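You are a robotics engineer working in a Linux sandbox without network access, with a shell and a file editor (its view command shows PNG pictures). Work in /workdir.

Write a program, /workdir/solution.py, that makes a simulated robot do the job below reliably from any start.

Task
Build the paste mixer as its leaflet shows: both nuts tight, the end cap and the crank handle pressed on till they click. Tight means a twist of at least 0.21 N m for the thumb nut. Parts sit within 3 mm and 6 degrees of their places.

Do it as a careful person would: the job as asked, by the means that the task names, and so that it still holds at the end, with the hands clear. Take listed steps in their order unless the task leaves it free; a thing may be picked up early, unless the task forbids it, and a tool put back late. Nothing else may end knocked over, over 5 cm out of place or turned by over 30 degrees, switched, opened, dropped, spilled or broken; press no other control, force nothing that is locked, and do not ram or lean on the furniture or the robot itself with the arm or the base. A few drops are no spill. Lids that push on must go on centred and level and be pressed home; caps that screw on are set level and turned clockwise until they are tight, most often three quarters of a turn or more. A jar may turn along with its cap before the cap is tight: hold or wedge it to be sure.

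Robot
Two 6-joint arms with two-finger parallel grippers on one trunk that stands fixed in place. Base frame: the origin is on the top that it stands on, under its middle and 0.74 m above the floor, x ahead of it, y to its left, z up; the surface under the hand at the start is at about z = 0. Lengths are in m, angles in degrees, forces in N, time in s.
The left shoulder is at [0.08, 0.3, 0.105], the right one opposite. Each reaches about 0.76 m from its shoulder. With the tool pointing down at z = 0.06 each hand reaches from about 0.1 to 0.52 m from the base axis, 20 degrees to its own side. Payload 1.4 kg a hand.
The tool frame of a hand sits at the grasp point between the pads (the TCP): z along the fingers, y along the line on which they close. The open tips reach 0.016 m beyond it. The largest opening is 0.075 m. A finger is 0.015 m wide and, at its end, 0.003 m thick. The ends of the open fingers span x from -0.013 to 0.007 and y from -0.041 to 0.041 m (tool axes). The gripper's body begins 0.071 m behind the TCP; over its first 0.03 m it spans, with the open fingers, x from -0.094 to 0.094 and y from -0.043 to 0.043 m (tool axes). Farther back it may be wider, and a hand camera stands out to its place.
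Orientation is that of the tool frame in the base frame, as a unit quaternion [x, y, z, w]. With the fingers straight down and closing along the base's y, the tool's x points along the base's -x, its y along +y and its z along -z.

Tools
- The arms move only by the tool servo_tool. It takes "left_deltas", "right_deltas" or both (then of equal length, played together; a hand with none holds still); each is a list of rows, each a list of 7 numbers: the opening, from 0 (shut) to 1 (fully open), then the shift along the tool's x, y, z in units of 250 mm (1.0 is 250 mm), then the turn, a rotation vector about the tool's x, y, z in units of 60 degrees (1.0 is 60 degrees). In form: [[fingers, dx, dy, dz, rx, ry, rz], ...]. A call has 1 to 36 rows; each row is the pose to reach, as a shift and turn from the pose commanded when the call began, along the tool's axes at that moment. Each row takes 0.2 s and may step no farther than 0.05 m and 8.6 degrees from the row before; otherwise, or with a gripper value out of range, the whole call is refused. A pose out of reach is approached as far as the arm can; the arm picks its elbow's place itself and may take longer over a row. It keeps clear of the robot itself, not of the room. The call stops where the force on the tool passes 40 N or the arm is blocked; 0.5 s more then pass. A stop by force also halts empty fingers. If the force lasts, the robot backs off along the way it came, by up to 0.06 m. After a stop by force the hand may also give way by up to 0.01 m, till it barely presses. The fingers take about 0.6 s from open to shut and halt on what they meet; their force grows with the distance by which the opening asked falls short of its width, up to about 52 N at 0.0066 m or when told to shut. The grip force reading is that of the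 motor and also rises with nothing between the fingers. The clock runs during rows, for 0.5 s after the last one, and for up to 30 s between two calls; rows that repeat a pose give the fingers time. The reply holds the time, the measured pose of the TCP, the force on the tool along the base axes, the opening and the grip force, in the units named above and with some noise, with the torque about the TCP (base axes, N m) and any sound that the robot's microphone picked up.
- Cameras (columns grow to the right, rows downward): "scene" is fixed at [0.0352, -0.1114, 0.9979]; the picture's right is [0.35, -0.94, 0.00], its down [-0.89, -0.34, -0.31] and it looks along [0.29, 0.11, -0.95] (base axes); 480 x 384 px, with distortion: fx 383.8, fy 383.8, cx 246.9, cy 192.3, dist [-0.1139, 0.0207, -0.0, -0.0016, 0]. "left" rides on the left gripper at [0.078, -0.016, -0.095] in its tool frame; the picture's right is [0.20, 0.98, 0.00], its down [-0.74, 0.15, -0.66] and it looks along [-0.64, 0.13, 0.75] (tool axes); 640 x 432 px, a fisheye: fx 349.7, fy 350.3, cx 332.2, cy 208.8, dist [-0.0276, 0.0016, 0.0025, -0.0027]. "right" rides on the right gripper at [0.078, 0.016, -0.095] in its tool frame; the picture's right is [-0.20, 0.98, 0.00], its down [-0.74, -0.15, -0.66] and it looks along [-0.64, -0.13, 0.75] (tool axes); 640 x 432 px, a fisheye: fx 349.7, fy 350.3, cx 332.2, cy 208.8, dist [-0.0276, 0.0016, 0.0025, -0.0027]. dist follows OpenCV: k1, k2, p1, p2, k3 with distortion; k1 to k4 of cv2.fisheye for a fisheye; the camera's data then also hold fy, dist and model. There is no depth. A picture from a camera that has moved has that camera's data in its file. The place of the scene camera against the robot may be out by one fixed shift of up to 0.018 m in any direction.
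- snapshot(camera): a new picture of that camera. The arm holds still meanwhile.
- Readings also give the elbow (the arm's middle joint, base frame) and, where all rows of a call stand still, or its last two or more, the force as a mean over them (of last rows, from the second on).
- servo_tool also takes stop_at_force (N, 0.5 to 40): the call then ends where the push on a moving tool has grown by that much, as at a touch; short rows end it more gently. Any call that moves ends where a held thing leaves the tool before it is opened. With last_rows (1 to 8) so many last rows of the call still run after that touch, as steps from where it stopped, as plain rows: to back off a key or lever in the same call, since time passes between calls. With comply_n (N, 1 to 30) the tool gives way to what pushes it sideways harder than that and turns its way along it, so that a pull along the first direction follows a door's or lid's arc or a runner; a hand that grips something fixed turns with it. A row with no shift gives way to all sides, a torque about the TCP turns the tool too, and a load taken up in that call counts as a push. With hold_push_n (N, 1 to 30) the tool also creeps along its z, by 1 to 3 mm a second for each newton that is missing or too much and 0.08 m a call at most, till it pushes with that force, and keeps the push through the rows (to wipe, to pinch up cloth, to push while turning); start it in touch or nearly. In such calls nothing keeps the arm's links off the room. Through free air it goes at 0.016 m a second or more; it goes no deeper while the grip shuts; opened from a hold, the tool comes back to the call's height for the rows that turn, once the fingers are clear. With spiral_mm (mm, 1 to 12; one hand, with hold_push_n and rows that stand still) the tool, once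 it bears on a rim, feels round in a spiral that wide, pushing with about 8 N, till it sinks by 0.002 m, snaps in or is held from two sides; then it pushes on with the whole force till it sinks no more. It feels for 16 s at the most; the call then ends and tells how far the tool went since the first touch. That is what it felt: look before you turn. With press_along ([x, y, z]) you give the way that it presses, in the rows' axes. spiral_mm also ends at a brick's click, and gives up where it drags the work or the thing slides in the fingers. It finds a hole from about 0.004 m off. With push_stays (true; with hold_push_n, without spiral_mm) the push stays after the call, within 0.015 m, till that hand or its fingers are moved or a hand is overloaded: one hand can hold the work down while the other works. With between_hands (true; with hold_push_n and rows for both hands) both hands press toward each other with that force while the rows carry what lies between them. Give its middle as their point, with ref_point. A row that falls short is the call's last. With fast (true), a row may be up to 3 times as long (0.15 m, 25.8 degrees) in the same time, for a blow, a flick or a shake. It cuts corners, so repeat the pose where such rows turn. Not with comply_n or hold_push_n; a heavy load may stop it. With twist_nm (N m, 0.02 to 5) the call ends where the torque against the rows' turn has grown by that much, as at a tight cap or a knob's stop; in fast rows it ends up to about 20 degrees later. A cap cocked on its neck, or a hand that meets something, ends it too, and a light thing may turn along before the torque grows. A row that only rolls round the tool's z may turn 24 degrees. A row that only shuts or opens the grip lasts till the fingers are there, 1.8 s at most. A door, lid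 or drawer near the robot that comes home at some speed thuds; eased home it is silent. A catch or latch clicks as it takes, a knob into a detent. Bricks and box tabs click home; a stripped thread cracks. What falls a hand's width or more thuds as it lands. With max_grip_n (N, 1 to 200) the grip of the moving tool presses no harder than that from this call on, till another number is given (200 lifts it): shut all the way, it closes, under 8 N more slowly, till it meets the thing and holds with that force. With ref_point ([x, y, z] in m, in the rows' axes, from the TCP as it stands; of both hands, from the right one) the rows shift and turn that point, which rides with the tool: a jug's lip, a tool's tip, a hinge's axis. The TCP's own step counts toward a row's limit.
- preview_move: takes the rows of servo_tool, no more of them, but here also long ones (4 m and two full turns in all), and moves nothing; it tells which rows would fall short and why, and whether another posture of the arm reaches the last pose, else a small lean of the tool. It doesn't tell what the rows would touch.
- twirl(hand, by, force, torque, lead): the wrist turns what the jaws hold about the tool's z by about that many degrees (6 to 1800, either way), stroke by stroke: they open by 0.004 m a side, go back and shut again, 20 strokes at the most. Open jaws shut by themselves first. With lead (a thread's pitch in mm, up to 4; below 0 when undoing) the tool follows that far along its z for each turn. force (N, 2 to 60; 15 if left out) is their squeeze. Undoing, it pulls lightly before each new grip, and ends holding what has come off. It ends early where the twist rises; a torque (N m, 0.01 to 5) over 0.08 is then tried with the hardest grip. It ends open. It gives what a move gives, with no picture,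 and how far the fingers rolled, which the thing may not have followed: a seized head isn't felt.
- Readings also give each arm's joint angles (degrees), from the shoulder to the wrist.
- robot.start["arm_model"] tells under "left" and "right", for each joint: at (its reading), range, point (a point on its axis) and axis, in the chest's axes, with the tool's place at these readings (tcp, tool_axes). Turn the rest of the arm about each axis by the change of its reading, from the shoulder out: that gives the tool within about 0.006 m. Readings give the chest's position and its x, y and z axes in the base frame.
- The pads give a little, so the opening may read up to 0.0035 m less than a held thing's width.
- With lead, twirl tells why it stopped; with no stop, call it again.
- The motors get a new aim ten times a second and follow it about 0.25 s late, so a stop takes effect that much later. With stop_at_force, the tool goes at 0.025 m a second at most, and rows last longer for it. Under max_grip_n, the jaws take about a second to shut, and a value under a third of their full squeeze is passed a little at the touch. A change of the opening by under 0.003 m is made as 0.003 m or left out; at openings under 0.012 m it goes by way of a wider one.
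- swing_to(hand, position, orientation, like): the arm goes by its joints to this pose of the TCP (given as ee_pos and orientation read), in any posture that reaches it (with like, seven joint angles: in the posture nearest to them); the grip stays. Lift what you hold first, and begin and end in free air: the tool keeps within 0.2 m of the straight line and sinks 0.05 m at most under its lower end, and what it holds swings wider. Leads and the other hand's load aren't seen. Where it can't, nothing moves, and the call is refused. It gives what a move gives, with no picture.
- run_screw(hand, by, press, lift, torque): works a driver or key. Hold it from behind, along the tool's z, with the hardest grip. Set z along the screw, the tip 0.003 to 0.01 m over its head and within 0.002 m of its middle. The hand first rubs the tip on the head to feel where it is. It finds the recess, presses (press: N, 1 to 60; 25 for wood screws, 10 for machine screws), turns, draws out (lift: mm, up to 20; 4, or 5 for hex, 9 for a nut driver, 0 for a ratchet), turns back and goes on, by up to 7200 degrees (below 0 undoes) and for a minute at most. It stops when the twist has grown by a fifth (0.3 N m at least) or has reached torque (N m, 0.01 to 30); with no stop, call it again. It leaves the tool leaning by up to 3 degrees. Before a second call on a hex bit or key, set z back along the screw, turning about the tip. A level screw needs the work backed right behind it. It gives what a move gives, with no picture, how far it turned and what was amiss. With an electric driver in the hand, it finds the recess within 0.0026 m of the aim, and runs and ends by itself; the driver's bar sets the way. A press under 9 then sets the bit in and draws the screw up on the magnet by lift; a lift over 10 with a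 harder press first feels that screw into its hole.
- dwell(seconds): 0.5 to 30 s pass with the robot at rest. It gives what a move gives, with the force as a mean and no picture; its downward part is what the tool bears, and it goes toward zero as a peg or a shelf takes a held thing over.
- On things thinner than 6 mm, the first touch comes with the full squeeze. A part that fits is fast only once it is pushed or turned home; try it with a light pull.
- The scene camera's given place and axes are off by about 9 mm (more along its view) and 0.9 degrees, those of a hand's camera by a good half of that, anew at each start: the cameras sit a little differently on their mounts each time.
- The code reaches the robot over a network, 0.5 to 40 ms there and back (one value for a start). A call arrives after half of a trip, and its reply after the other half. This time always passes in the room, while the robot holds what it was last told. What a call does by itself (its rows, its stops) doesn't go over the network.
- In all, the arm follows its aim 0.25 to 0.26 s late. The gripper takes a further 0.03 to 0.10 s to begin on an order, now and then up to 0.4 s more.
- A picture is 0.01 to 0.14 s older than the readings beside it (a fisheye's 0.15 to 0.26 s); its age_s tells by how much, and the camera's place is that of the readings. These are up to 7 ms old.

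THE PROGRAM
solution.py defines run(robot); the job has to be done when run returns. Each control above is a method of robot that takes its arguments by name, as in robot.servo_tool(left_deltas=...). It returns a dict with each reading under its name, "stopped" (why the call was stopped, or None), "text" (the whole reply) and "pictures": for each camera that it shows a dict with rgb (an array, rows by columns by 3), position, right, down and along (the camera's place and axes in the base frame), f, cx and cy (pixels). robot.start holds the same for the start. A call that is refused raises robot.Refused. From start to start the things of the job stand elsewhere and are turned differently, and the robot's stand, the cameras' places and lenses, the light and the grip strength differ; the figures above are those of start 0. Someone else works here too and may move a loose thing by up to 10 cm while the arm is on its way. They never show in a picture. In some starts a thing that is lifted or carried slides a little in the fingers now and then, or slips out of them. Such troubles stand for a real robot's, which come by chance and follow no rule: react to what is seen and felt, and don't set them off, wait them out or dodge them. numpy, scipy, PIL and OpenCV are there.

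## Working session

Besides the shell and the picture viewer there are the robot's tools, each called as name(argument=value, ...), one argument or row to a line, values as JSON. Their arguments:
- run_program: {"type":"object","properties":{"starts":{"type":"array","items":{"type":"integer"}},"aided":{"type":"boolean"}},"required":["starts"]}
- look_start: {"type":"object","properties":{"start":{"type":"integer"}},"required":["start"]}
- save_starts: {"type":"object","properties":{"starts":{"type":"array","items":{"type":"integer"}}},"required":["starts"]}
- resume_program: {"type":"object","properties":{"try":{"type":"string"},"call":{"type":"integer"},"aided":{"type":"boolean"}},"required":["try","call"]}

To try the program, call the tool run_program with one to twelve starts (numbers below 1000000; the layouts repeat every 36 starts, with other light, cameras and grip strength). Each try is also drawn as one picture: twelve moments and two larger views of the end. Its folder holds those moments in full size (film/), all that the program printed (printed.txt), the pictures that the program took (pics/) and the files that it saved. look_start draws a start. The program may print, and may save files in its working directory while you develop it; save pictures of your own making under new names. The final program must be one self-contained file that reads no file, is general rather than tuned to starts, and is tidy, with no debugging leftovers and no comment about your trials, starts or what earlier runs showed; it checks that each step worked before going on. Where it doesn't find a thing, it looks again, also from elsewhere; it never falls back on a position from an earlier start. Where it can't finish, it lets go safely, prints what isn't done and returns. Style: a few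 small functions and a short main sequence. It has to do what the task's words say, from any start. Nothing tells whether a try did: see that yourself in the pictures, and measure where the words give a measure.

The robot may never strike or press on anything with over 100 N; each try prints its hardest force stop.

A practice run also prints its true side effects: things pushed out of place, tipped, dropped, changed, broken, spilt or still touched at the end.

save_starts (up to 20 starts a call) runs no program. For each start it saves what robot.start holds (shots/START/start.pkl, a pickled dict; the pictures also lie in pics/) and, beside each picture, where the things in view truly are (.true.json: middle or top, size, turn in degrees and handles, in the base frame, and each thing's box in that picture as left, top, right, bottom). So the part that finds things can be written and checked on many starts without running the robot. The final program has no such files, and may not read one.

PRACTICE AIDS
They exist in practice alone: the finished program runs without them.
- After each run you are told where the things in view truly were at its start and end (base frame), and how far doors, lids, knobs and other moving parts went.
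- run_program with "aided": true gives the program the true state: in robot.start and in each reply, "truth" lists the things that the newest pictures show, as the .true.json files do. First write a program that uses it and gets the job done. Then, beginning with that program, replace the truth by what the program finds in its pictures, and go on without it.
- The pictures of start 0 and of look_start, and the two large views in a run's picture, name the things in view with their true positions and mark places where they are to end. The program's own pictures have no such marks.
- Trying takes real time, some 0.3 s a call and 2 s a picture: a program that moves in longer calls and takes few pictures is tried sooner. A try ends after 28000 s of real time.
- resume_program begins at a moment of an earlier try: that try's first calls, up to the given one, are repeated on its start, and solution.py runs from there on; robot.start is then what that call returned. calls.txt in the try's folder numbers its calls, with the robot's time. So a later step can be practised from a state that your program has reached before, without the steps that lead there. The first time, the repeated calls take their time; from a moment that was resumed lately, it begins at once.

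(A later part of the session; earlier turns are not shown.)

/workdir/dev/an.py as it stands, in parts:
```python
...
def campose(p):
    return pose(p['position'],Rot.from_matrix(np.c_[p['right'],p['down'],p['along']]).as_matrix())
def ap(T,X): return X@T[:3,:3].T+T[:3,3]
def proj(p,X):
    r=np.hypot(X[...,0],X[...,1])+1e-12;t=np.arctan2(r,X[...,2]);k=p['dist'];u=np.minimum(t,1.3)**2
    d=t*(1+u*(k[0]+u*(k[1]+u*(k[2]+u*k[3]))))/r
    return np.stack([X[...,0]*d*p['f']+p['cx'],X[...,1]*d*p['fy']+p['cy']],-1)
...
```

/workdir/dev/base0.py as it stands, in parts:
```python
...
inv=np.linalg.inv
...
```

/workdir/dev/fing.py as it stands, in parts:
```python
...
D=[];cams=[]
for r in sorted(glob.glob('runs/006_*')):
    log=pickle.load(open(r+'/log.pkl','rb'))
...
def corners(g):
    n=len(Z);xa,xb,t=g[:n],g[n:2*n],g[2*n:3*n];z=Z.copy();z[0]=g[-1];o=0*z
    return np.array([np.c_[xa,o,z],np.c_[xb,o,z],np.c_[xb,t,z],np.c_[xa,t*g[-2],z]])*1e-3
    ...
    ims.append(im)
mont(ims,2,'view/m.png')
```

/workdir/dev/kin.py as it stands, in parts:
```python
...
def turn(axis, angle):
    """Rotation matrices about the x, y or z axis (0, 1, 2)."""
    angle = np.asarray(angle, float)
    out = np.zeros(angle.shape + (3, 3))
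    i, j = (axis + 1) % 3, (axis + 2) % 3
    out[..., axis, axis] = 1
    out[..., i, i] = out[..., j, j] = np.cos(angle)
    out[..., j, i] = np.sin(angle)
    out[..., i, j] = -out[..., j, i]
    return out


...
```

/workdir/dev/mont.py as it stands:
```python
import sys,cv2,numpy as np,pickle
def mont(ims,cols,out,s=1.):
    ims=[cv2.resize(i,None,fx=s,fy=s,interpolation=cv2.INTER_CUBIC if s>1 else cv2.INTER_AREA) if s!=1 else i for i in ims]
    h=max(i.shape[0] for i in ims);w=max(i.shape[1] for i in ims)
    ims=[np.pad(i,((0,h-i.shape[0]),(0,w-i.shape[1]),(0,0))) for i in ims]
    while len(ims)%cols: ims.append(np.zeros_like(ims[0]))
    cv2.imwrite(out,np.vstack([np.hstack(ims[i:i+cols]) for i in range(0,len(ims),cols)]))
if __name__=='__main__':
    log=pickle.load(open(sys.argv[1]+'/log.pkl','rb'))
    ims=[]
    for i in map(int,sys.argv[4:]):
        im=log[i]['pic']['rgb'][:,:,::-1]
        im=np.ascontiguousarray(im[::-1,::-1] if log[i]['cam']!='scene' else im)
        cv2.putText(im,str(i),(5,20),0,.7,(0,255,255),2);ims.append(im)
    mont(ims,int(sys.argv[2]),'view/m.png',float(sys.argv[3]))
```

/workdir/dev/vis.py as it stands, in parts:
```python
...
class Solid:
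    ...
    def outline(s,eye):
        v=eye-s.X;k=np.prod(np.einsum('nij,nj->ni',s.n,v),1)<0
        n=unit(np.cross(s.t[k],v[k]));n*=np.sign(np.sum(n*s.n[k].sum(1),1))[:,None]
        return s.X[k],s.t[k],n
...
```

View /workdir/start0/pics/000_scene.png

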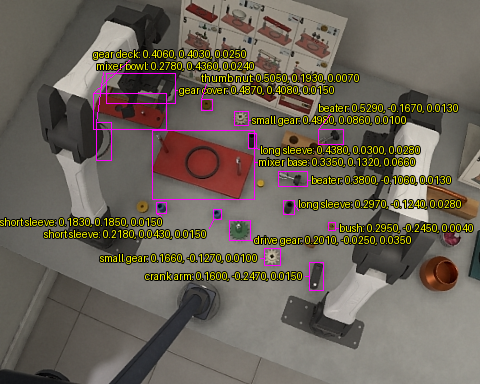

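```bash
cd /workdir && cat > dev/crop.py <<'E'
import sys;sys.path.insert(0,'dev')
from an import *
log=pickle.load(open('runs/005_start8/log.pkl','rb'))
ims=[]
for i in map(int,sys.argv[3:]):
    l=log[i];p=l['pic'];C=campose(p);X=ap(inv(C),l['tag'][1]);u=proj(p,X);h=int(float(sys.argv[2])/np.linalg.norm(X)*350)
    im=cv2.getRectSubPix(p['rgb'],(2*h,2*h),tuple(map(float,u)))[::-1,::-1,::-1]
    im=cv2.resize((255*np.clip(im/np.percentile(im,99),0,1)**.7).astype(np.uint8),(380,380),interpolation=cv2.INTER_CUBIC);cv2.putText(im,str(i),(5,20),0,.7,(0,255,255),2);ims.append(im)
mont(ims,int(sys.argv[1]),'view/m.png')
E
python3 dev/crop.py 4 .052 18 19 26 20 21 29 30 31 32 37 35 10
```

```text
(no output)
```

View /workdir/view/m.png

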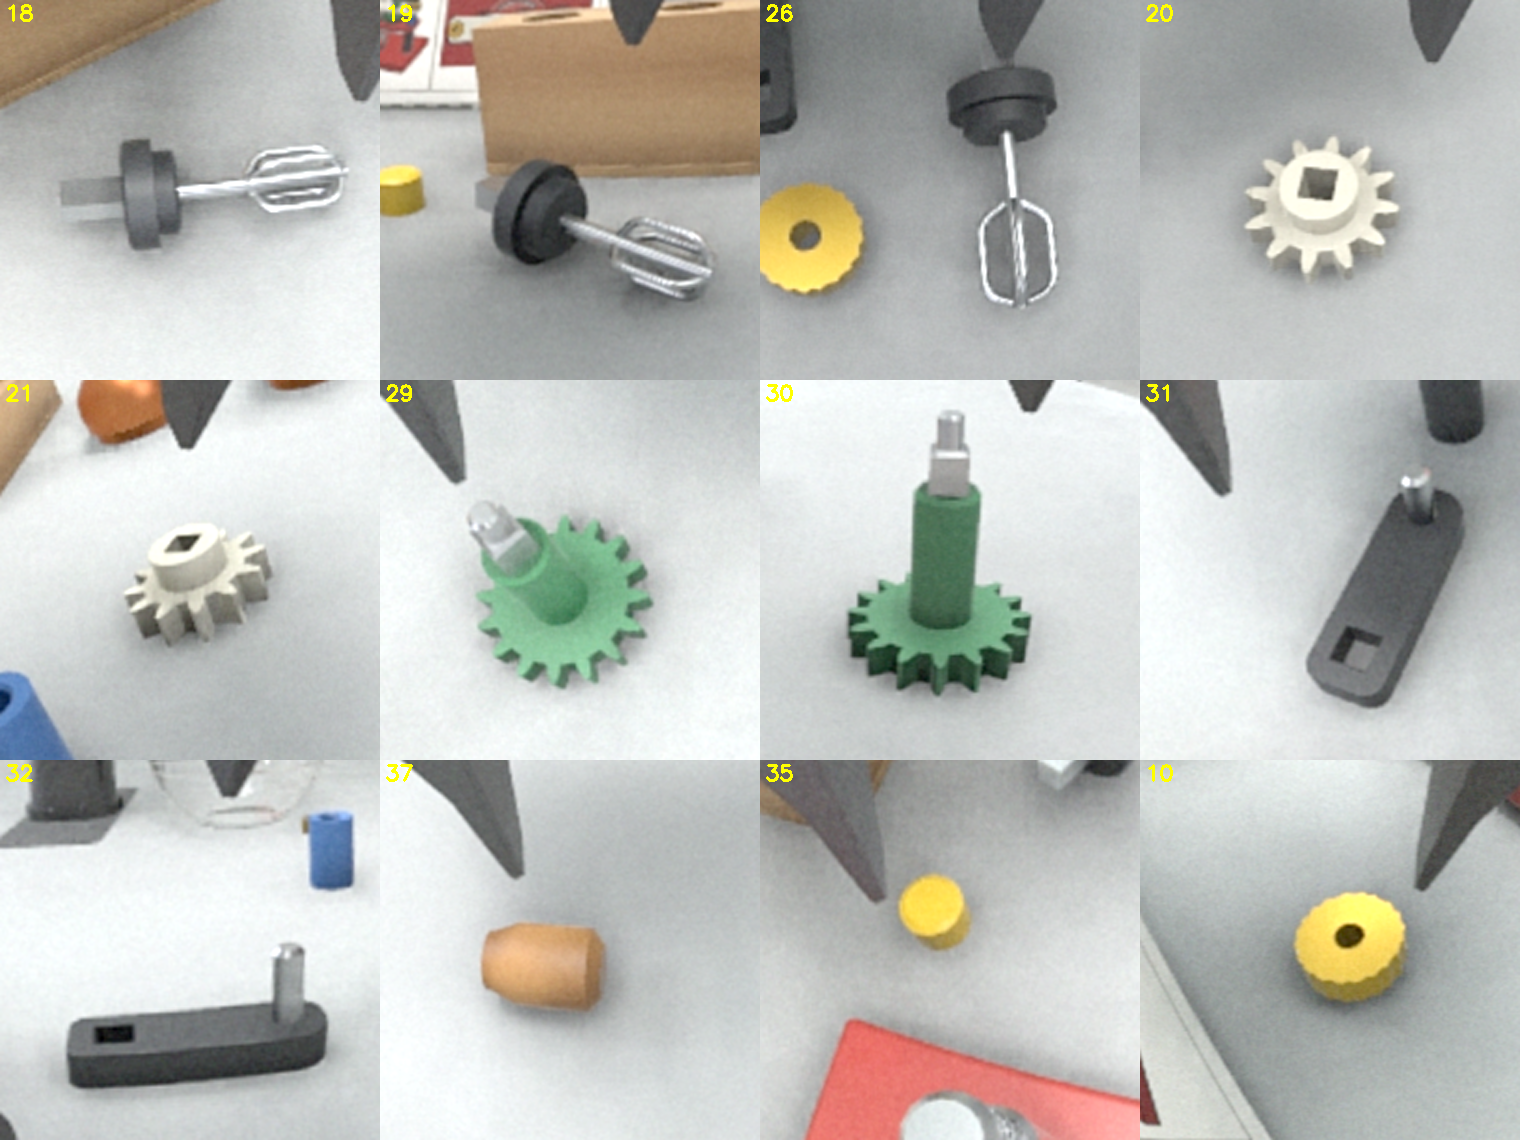

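```bash
cd /workdir && python3 dev/mont.py runs/005_start8 3 .85 1 2 3 15 17 33 34 43 45
```

```text
(no output)
```

View /workdir/view/m.png

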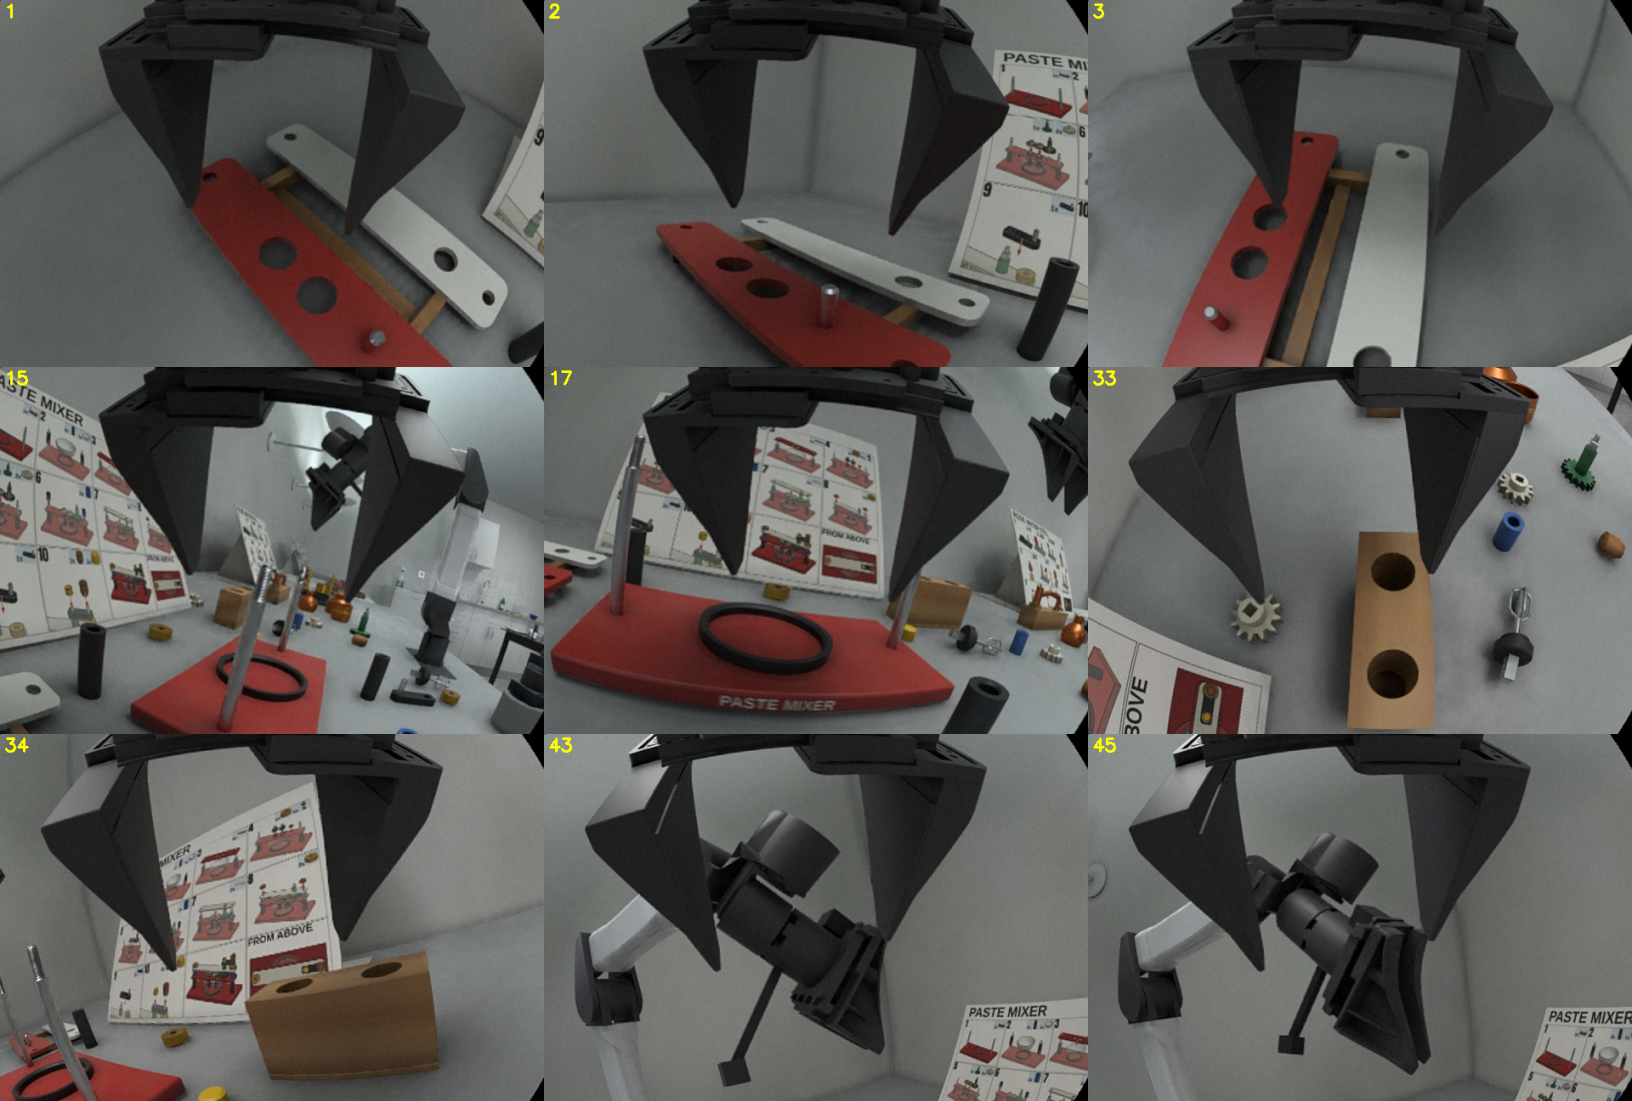

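```bash
cd /workdir && cat > dev/crop2.py <<'E'
import sys,glob;sys.path.insert(0,'dev')
from an import *
ims=[]
for r in sorted(glob.glob('runs/006_*')):
    log=pickle.load(open(r+'/log.pkl','rb'))
    c=[t['centre'] for l in log for t in l['truth'] or [] if t['name']==sys.argv[1]][0]
    best=[]
    for l in log:
        if l['tag']!='survey':continue
        p=l['pic'];X=ap(inv(campose(p)),np.array(c));u=proj(p,X)
        if 80<u[0]<560 and 60<u[1]<190:best.append((np.linalg.norm(X),u,p))
    if not best:print(r,c);continue
    d,u,p=min(best,key=lambda b:b[0]);h=int(float(sys.argv[2])/d*350)
    im=cv2.getRectSubPix(p['rgb'],(2*h,2*h),tuple(map(float,u)))[::-1,::-1,::-1]
    im=cv2.resize((255*np.clip(im/np.percentile(im,99),0,1)).astype(np.uint8),(300,300),interpolation=cv2.INTER_CUBIC);cv2.putText(im,r[14:],(5,20),0,.7,(0,255,255),2);ims.append(im)
mont(ims,4,'view/m.png')
E
python3 dev/crop2.py 'mixer bowl' .09
```

```text
(no output)
```

View /workdir/view/m.png

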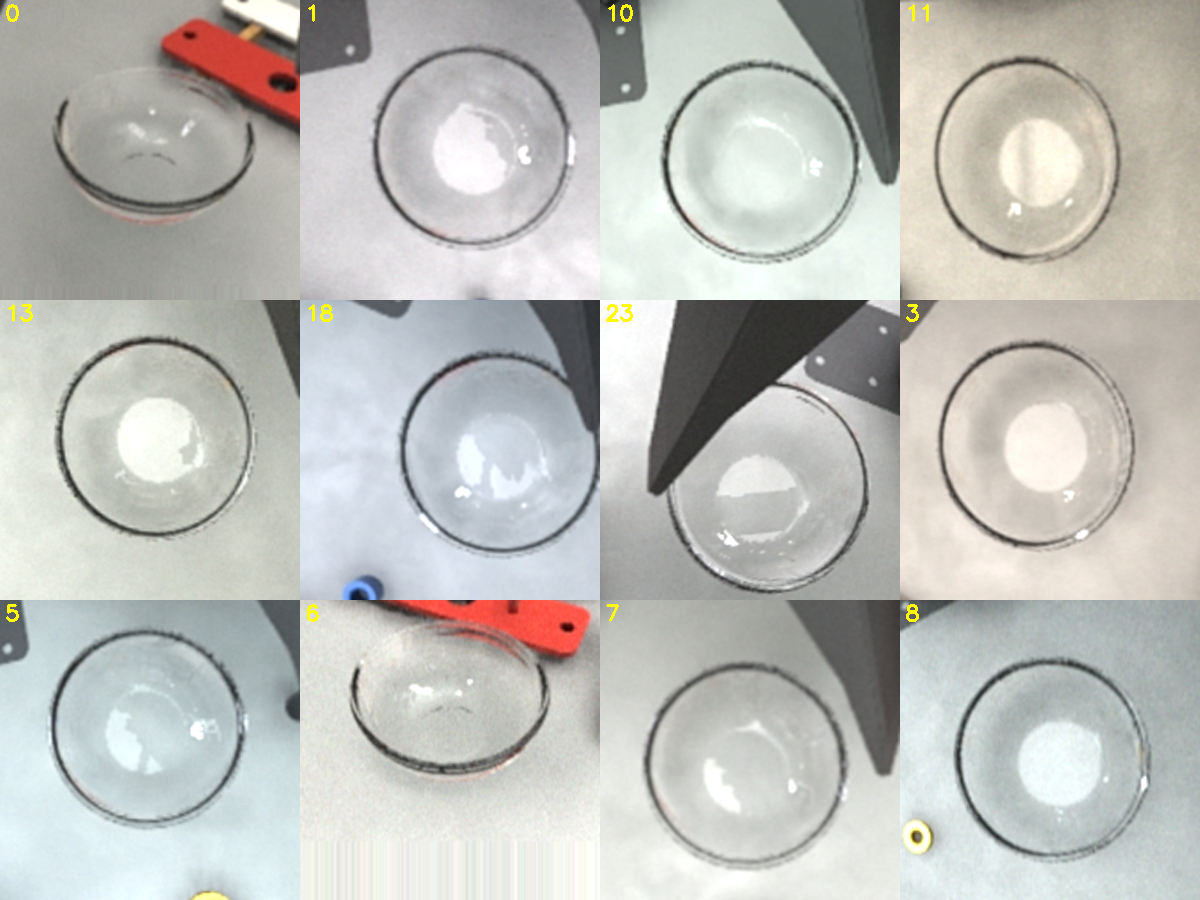

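```bash
mkdir -p /workdir/src && cd /workdir && cat > src/00_head.py <<'E'
"""Builds the paste mixer as its leaflet shows.

The hand cameras match outlines of the parts to their pictures. One Kalman filter keeps the poses of all parts
and the errors of both arms. Each part is found, gripped, lined up by sight, eased home by feel and checked.
"""
import cv2
import numpy as np
from numpy.linalg import inv, norm
from scipy.ndimage import gaussian_filter1d
from scipy.spatial.transform import Rotation

MM, DEG = 1e-3, np.pi / 180
UP = np.array([0.0, 0.0, 1.0])
RANDOM = np.random.default_rng(0)


class Setback(Exception):
    """A step did not work out and has to be tried afresh."""
E
cat > src/10_math.py <<'E'
# ---------------------------------------------------------------- poses

def turn(axis, angle):
    """Rotation matrices about the x, y or z axis (0, 1, 2)."""
    out = np.zeros(np.shape(angle) + (3, 3))
    i, j = (axis + 1) % 3, (axis + 2) % 3
    out[..., axis, axis] = 1
    out[..., i, i] = out[..., j, j] = np.cos(angle)
    out[..., j, i], out[..., i, j] = np.sin(angle), -np.sin(angle)
    return out


def pose(place=(0, 0, 0), axes=np.eye(3)):
    out = np.zeros(np.broadcast_shapes(np.shape(place)[:-1], axes.shape[:-2]) + (4, 4))
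    out[..., :3, :3], out[..., :3, 3], out[..., 3, 3] = axes, place, 1
    return out


def spin(angle, axis=2):
    return pose(axes=turn(axis, angle))


def rise(height):
    return pose(np.multiply.outer(height, UP))


def from_twist(twist):
    return pose(twist[..., :3], Rotation.from_rotvec(twist[..., 3:]).as_matrix())


def to_twist(T):
    return np.concatenate([T[..., :3, 3], Rotation.from_matrix(T[..., :3, :3]).as_rotvec()], -1)


def adjoint(T):
    R = T[:3, :3]
    return np.block([[R, np.cross(T[:3, 3], R.T).T], [0 * R, R]])


def moved(T, points):
    return points @ np.swapaxes(T[..., :3, :3], -1, -2) + T[..., None, :3, 3]


def unit(v):
    return v / (norm(v, axis=-1, keepdims=True) + 1e-12)


def heading(v):
    return np.arctan2(v[..., 1], v[..., 0])


def wrapped(angle, period):
    return (angle + period / 2) % period - period / 2


def spread(mm, degrees):
    """Standard deviations of a pose along and about its three axes."""
    return np.r_[np.ones(3) * mm * MM, np.ones(3) * degrees * DEG]
E
cat > src/20_kin.py <<'E'
# ---------------------------------------------------------------- arm kinematics, from the arm's first joint

HIP, UPPER, FORE, NECK, CROOK = 0.02, 0.264, 0.25224, 0.074, 13.76 * DEG
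HAND = np.array([0.044, 0.0, 0.1663])
LOW, HIGH = np.radians([[-135, -80, 25, -88, -88, -118], [135, 115, 172, 88, 88, 118]])
MOUNT = {"left": from_twist(np.array([0.0787, -0.0167, -0.0953, -0.5992, -0.488, 1.3038])),
         "right": from_twist(np.array([0.078, 0.0162, -0.0955, -0.5147, -0.6326, 1.69]))}


def chain(q):
    """A point on each joint's axis, each axis, and the tool pose."""
    yaw = turn(2, q[..., 0])
    lean = np.cumsum(q[..., 1:4], -1) - [0, CROOK, 0]
    points = [0 * yaw[..., 0], HIP * yaw[..., 0]]
    for k, length in enumerate((UPPER, FORE, NECK)):
        link = yaw @ turn(1, lean[..., k])
        points.append(points[-1] + length * link[..., 2])
    tool = link @ turn(0, q[..., 4]) @ turn(2, q[..., 5])
    axes = [yaw[..., 2]] + 3 * [yaw[..., 1]] + [link[..., 0], tool[..., 2]]
    return np.stack(points + points[-1:], -2), np.stack(axes, -2), pose(points[-1] + tool @ HAND, tool)


def forward(q):
    return chain(q)[2]


def inverse(T):
    wrist = T[..., :3, 3] - T[..., :3, :3] @ HAND
    R = turn(2, -heading(wrist)) @ T[..., :3, :3]
    lean = np.arctan2(R[..., 0, 2], R[..., 2, 2]) % (2 * np.pi)
    out = norm(wrist[..., :2], axis=-1) - HIP - NECK * np.sin(lean)
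    up = wrist[..., 2] - NECK * np.cos(lean)
    bend = np.arccos(np.clip((out**2 + up**2 - UPPER**2 - FORE**2) / (2 * UPPER * FORE), -1, 1))
    shoulder = np.arctan2(out, up) - np.arctan2(FORE * np.sin(bend), UPPER + FORE * np.cos(bend))
    return np.stack([heading(wrist), shoulder, bend + CROOK, lean - shoulder - bend - CROOK,
                     -np.arcsin(np.clip(R[..., 1, 2], -1, 1)), np.arctan2(R[..., 1, 0], R[..., 1, 1])], -1)


def levers(q):
    """The lever with which the hand's weight bends each joint."""
    points, axes, tool = chain(q)
    weight = points[..., -1:, :] + 0.05 * tool[..., None, :3, 2]
    return np.cross(weight - points, axes)[..., 2]


def slack(q):
    return np.minimum(q - LOW, HIGH - q).min(-1)
E
cat > src/30_shapes.py <<'E'
# ---------------------------------------------------------------- shapes, in mm

GREY, STEEL, BLACK, SHADE = (110, 110, 110), (108, 108, 110), (38, 38, 40), (70, 70, 68)
WHITE, IVORY, WOOD = (165, 165, 160), (160, 155, 135), (135, 90, 50)
RED, GREEN, BLUE = (145, 45, 42), (50, 100, 62), (35, 70, 125)
BRASS, YELLOW = (155, 122, 45), (170, 140, 28)


def rounded(length, width, radius, x=0.0):
    """Outline of a rectangle with round corners."""
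    count = int(np.clip(3 + 0.6 * radius, 3, 16))
    angle = (np.arange(4 * count) + 0.5) / count * np.pi / 2
    ray = np.c_[np.cos(angle), np.sin(angle)]
    return [x, 0] + np.sign(ray) * [length / 2 - radius, width / 2 - radius] + radius * ray


def disc(diameter, x=0.0):
    return rounded(diameter, diameter, diameter / 2, x)


def box(length, width, x=0.0):
    return np.array([[1, 1], [-1, 1], [-1, -1], [1, -1]]) * [length / 2, width / 2] + [x, 0]


def cog(teeth, tooth):
    flank = np.array(tooth) + [1.5 * teeth, 0]
    tooth = np.vstack([flank * [1, -1], flank[::-1]])
    return np.vstack([tooth @ turn(2, -2 * np.pi * k / teeth)[:2, :2] for k in range(teeth)])


class Solid:
    """An outline with holes, swept through the heights z, where it may be scaled and shifted."""

    CELL = 0.25 * MM

    def __init__(self, paint, z, *loops, scale=1.0, shift=0.0):
        self.paint, self.z = paint, np.array(z) * MM
        self.scale, self.shift = (np.ones((2, len(z))) * scale).T, (np.ones((2, len(z))) * shift).T * MM
        loops = [loop[::-1 if k else 1] * MM for k, loop in enumerate(loops)]
        self.corner = loops[0].min(0) - 2 * MM
        self.mask = np.zeros(((np.ptp(loops[0], axis=0) + 4 * MM) / self.CELL).astype(int)[::-1], np.uint8)
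        cv2.fillPoly(self.mask, [np.int32(np.round((loop - self.corner) / self.CELL)) for loop in loops], 1)
        outer, inner = (cv2.distanceTransform(m, cv2.DIST_L2, 5) for m in (1 - self.mask, self.mask))
        self.field = (outer - inner) * self.CELL
        skins = [np.dstack([loop * self.scale[:, None] + self.shift[:, None], np.outer(self.z, np.ones(len(loop)))])
                 for loop in loops]
        self.low, self.high = skins[0].min((0, 1)), skins[0].max((0, 1))
        edges = np.vstack([self.edges_of(skin) for skin in skins])
        step = np.clip(norm(self.high - self.low) / 30, 1.5 * MM, 3.5 * MM)
        counts = np.maximum(1, np.round(norm(edges[:, 1], axis=1) / step)).astype(int)
        edges = np.repeat(edges, counts, 0)
        self.points = edges[:, 0] + edges[:, 1] * np.concatenate([(np.arange(n) + 0.5) / n for n in counts])[:, None]
        self.tangents, self.faces = edges[:, 1] / np.repeat(counts, counts)[:, None], edges[:, 2:]

    @staticmethod
    def edges_of(skin):
        """Each edge of a swept loop: its start, its run and the normals of the two faces that meet there."""
        around, upward = np.roll(skin, -1, 1) - skin, np.diff(skin, axis=0)
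        wall = unit(np.cross(around[:-1], upward))
        faces = np.vstack([0 * wall[:1] - UP, wall, 0 * wall[:1] + UP])
        rings = np.stack([skin, around, faces[:-1], faces[1:]], 2)
        ribs = np.stack([skin[:-1], upward, wall, np.roll(wall, 1, 1)], 2)
        return np.vstack([rings, ribs]).reshape(-1, 4, 3)

    def outline(self, eye):
        """Points, tangents and outward normals of the silhouette."""
        sight = eye - self.points
        on = np.einsum("nij,nj->ni", self.faces, sight).prod(1) < 0
        normals = unit(np.cross(self.tangents[on], sight[on]))
        normals *= np.sign(np.sum(normals * self.faces[on].sum(1), 1, keepdims=True))
        return self.points[on], self.tangents[on], normals

    def gap(self, points):
        """Rough distance to the surface, negative inside."""
        z = points[..., 2]
        scale, shift = (np.stack([np.interp(z, self.z, v) for v in a.T], -1) for a in (self.scale, self.shift))
        cell = ((points[..., :2] - shift) / scale - self.corner) / self.CELL
        near = np.clip(cell, 0, np.array(self.field.shape[::-1]) - 1)
        index = np.round(near).astype(int)
        flat = self.field[index[..., 1], index[..., 0]] * scale.min(-1) + norm((cell - near) * scale, axis=-1) * self.CELL
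        tall = np.maximum(self.z[0] - z, z - self.z[-1])
        return np.where((flat > 0) & (tall > 0), np.hypot(flat, tall), np.maximum(flat, tall))

    def hit(self, eye, points):
        """Where the rays from the eye through the points first meet the solid; 1 is at the point."""
        rays = points - eye + 1e-12
        a, b = (self.low - eye) / rays, (self.high - eye) / rays
        enter, leave = np.maximum(np.minimum(a, b).max(1), 0), np.maximum(a, b).min(1)
        out, meets = np.full(len(points), np.inf), enter < leave
        if meets.any():
            along = np.linspace(enter[meets] + 1e-5, leave[meets] - 1e-5, 14, axis=1)
            out[meets] = np.where(self.gap(eye + along[..., None] * rays[meets, None]) < 0, along, np.inf).min(1)
        return out


def lathe(paint, z, diameters, x=0.0, bore=0.0):
    """A round solid; the bore is a share of the diameter."""
    most = max(diameters)
    loops = [disc(most)] + ([disc(most * bore)] if bore else [])
    return Solid(paint, z, *loops, scale=np.array(diameters) / most, shift=[[x], [0]])
E
cat > dev/dims.py <<'E'
import sys,pickle,glob;sys.path.insert(0,'dev')
from an import proj,ray,campose,mont
for f in sorted(glob.glob('src/[0-3]0*.py')):exec(open(f).read())
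np.set_printoptions(precision=2,suppress=True,linewidth=200)
log=pickle.load(open('runs/005_start8/log.pkl','rb'))
def ortho(i,c,z,half,res,yaw=0,hy=None):
    p=log[i]['pic'];g=np.arange(-half,half,res)*MM;gy=np.arange(-(hy or half),hy or half,res)*MM
    X=np.stack([*np.meshgrid(g,-gy),np.zeros((len(gy),len(g)))],-1)@turn(2,yaw*DEG).T+[c[0],c[1],z*MM]
    u=proj(p,moved(inv(campose(p)),X)).astype(np.float32);im=cv2.remap(p['rgb'],u,None,cv2.INTER_CUBIC)[...,::-1]
    return (255*np.clip(im/np.percentile(im,99),0,1)**.7).astype(np.uint8)
if __name__=='__main__':
    seen={}
    for l in log:
        for t in l['truth']:seen[(t['name'],round(t['centre'][0],2))]=t
    for t in seen.values():print(t)
E
python3 dev/dims.py
```

```text
{'name': 'mixer base', 'centre': [0.355, 0.03, 0.066], 'size': [0.25, 0.128, 0.131], 'yaw': -90.0, 'tilt': 0, 'foot_top_z': [0.0, 0.131]}
{'name': 'mixer bowl', 'centre': [0.189, 0.258, 0.024], 'size': [0.114, 0.112, 0.048], 'yaw': 84.0, 'tilt': 0, 'foot_top_z': [0.0, 0.048]}
{'name': 'gear deck', 'centre': [0.39, 0.315, 0.025], 'size': [0.234, 0.054, 0.026], 'yaw': -93.0, 'tilt': 0, 'foot_top_z': [0.012, 0.038]}
{'name': 'gear cover', 'centre': [0.471, 0.31, 0.015], 'size': [0.234, 0.044, 0.005], 'yaw': -93.0, 'tilt': 0, 'foot_top_z': [0.012, 0.017]}
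{'name': 'long sleeve', 'centre': [0.46, 0.154, 0.028], 'size': [0.02, 0.02, 0.056], 'yaw': -96.0, 'tilt': 0, 'foot_top_z': [0.0, 0.056]}
{'name': 'short sleeve', 'centre': [0.218, 0.095, 0.015], 'size': [0.02, 0.02, 0.03], 'yaw': -10.0, 'tilt': 0, 'foot_top_z': [0.0, 0.03]}
{'name': 'beater', 'centre': [0.372, -0.212, 0.013], 'size': [0.03, 0.03, 0.08], 'yaw': 158.0, 'tilt': 83, 'foot_top_z': [-0.006, 0.033]}
{'name': 'small gear', 'centre': [0.329, -0.364, 0.01], 'size': [0.041, 0.041, 0.019], 'yaw': 64.0, 'tilt': 0, 'foot_top_z': [0.0, 0.019]}
{'name': 'long sleeve', 'centre': [0.232, -0.036, 0.028], 'size': [0.02, 0.02, 0.056], 'yaw': 10.0, 'tilt': 0, 'foot_top_z': [0.0, 0.056]}
{'name': 'short sleeve', 'centre': [0.362, -0.298, 0.015], 'size': [0.02, 0.02, 0.03], 'yaw': 57.0, 'tilt': 0, 'foot_top_z': [0.0, 0.03]}
{'name': 'beater', 'centre': [0.117, -0.129, 0.013], 'size': [0.03, 0.03, 0.08], 'yaw': 93.0, 'tilt': 83, 'foot_top_z': [-0.006, 0.033]}
{'name': 'small gear', 'centre': [0.561, -0.223, 0.01], 'size': [0.041, 0.041, 0.019], 'yaw': 59.0, 'tilt': 0, 'foot_top_z': [0.0, 0.019]}
{'name': 'bush', 'centre': [0.223, 0.199, 0.004], 'size': [0.018, 0.018, 0.008], 'yaw': -11.0, 'tilt': 0, 'foot_top_z': [0.0, 0.008]}
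{'name': 'drive gear', 'centre': [0.214, -0.406, 0.035], 'size': [0.053, 0.053, 0.069], 'yaw': -122.0, 'tilt': 0, 'foot_top_z': [0.0, 0.069]}
{'name': 'crank arm', 'centre': [0.166, -0.053, 0.015], 'size': [0.066, 0.022, 0.03], 'yaw': 8.0, 'tilt': 0, 'foot_top_z': [0.0, 0.03]}
{'name': 'thumb nut', 'centre': [0.496, -0.005, 0.007], 'size': [0.03, 0.03, 0.014], 'yaw': -20.0, 'tilt': 0, 'foot_top_z': [0.0, 0.014]}
{'name': 'mixer bowl', 'centre': [0.179, 0.244, 0.024], 'size': [0.114, 0.112, 0.048], 'yaw': 84.0, 'tilt': 0, 'foot_top_z': [0.0, 0.048]}
```

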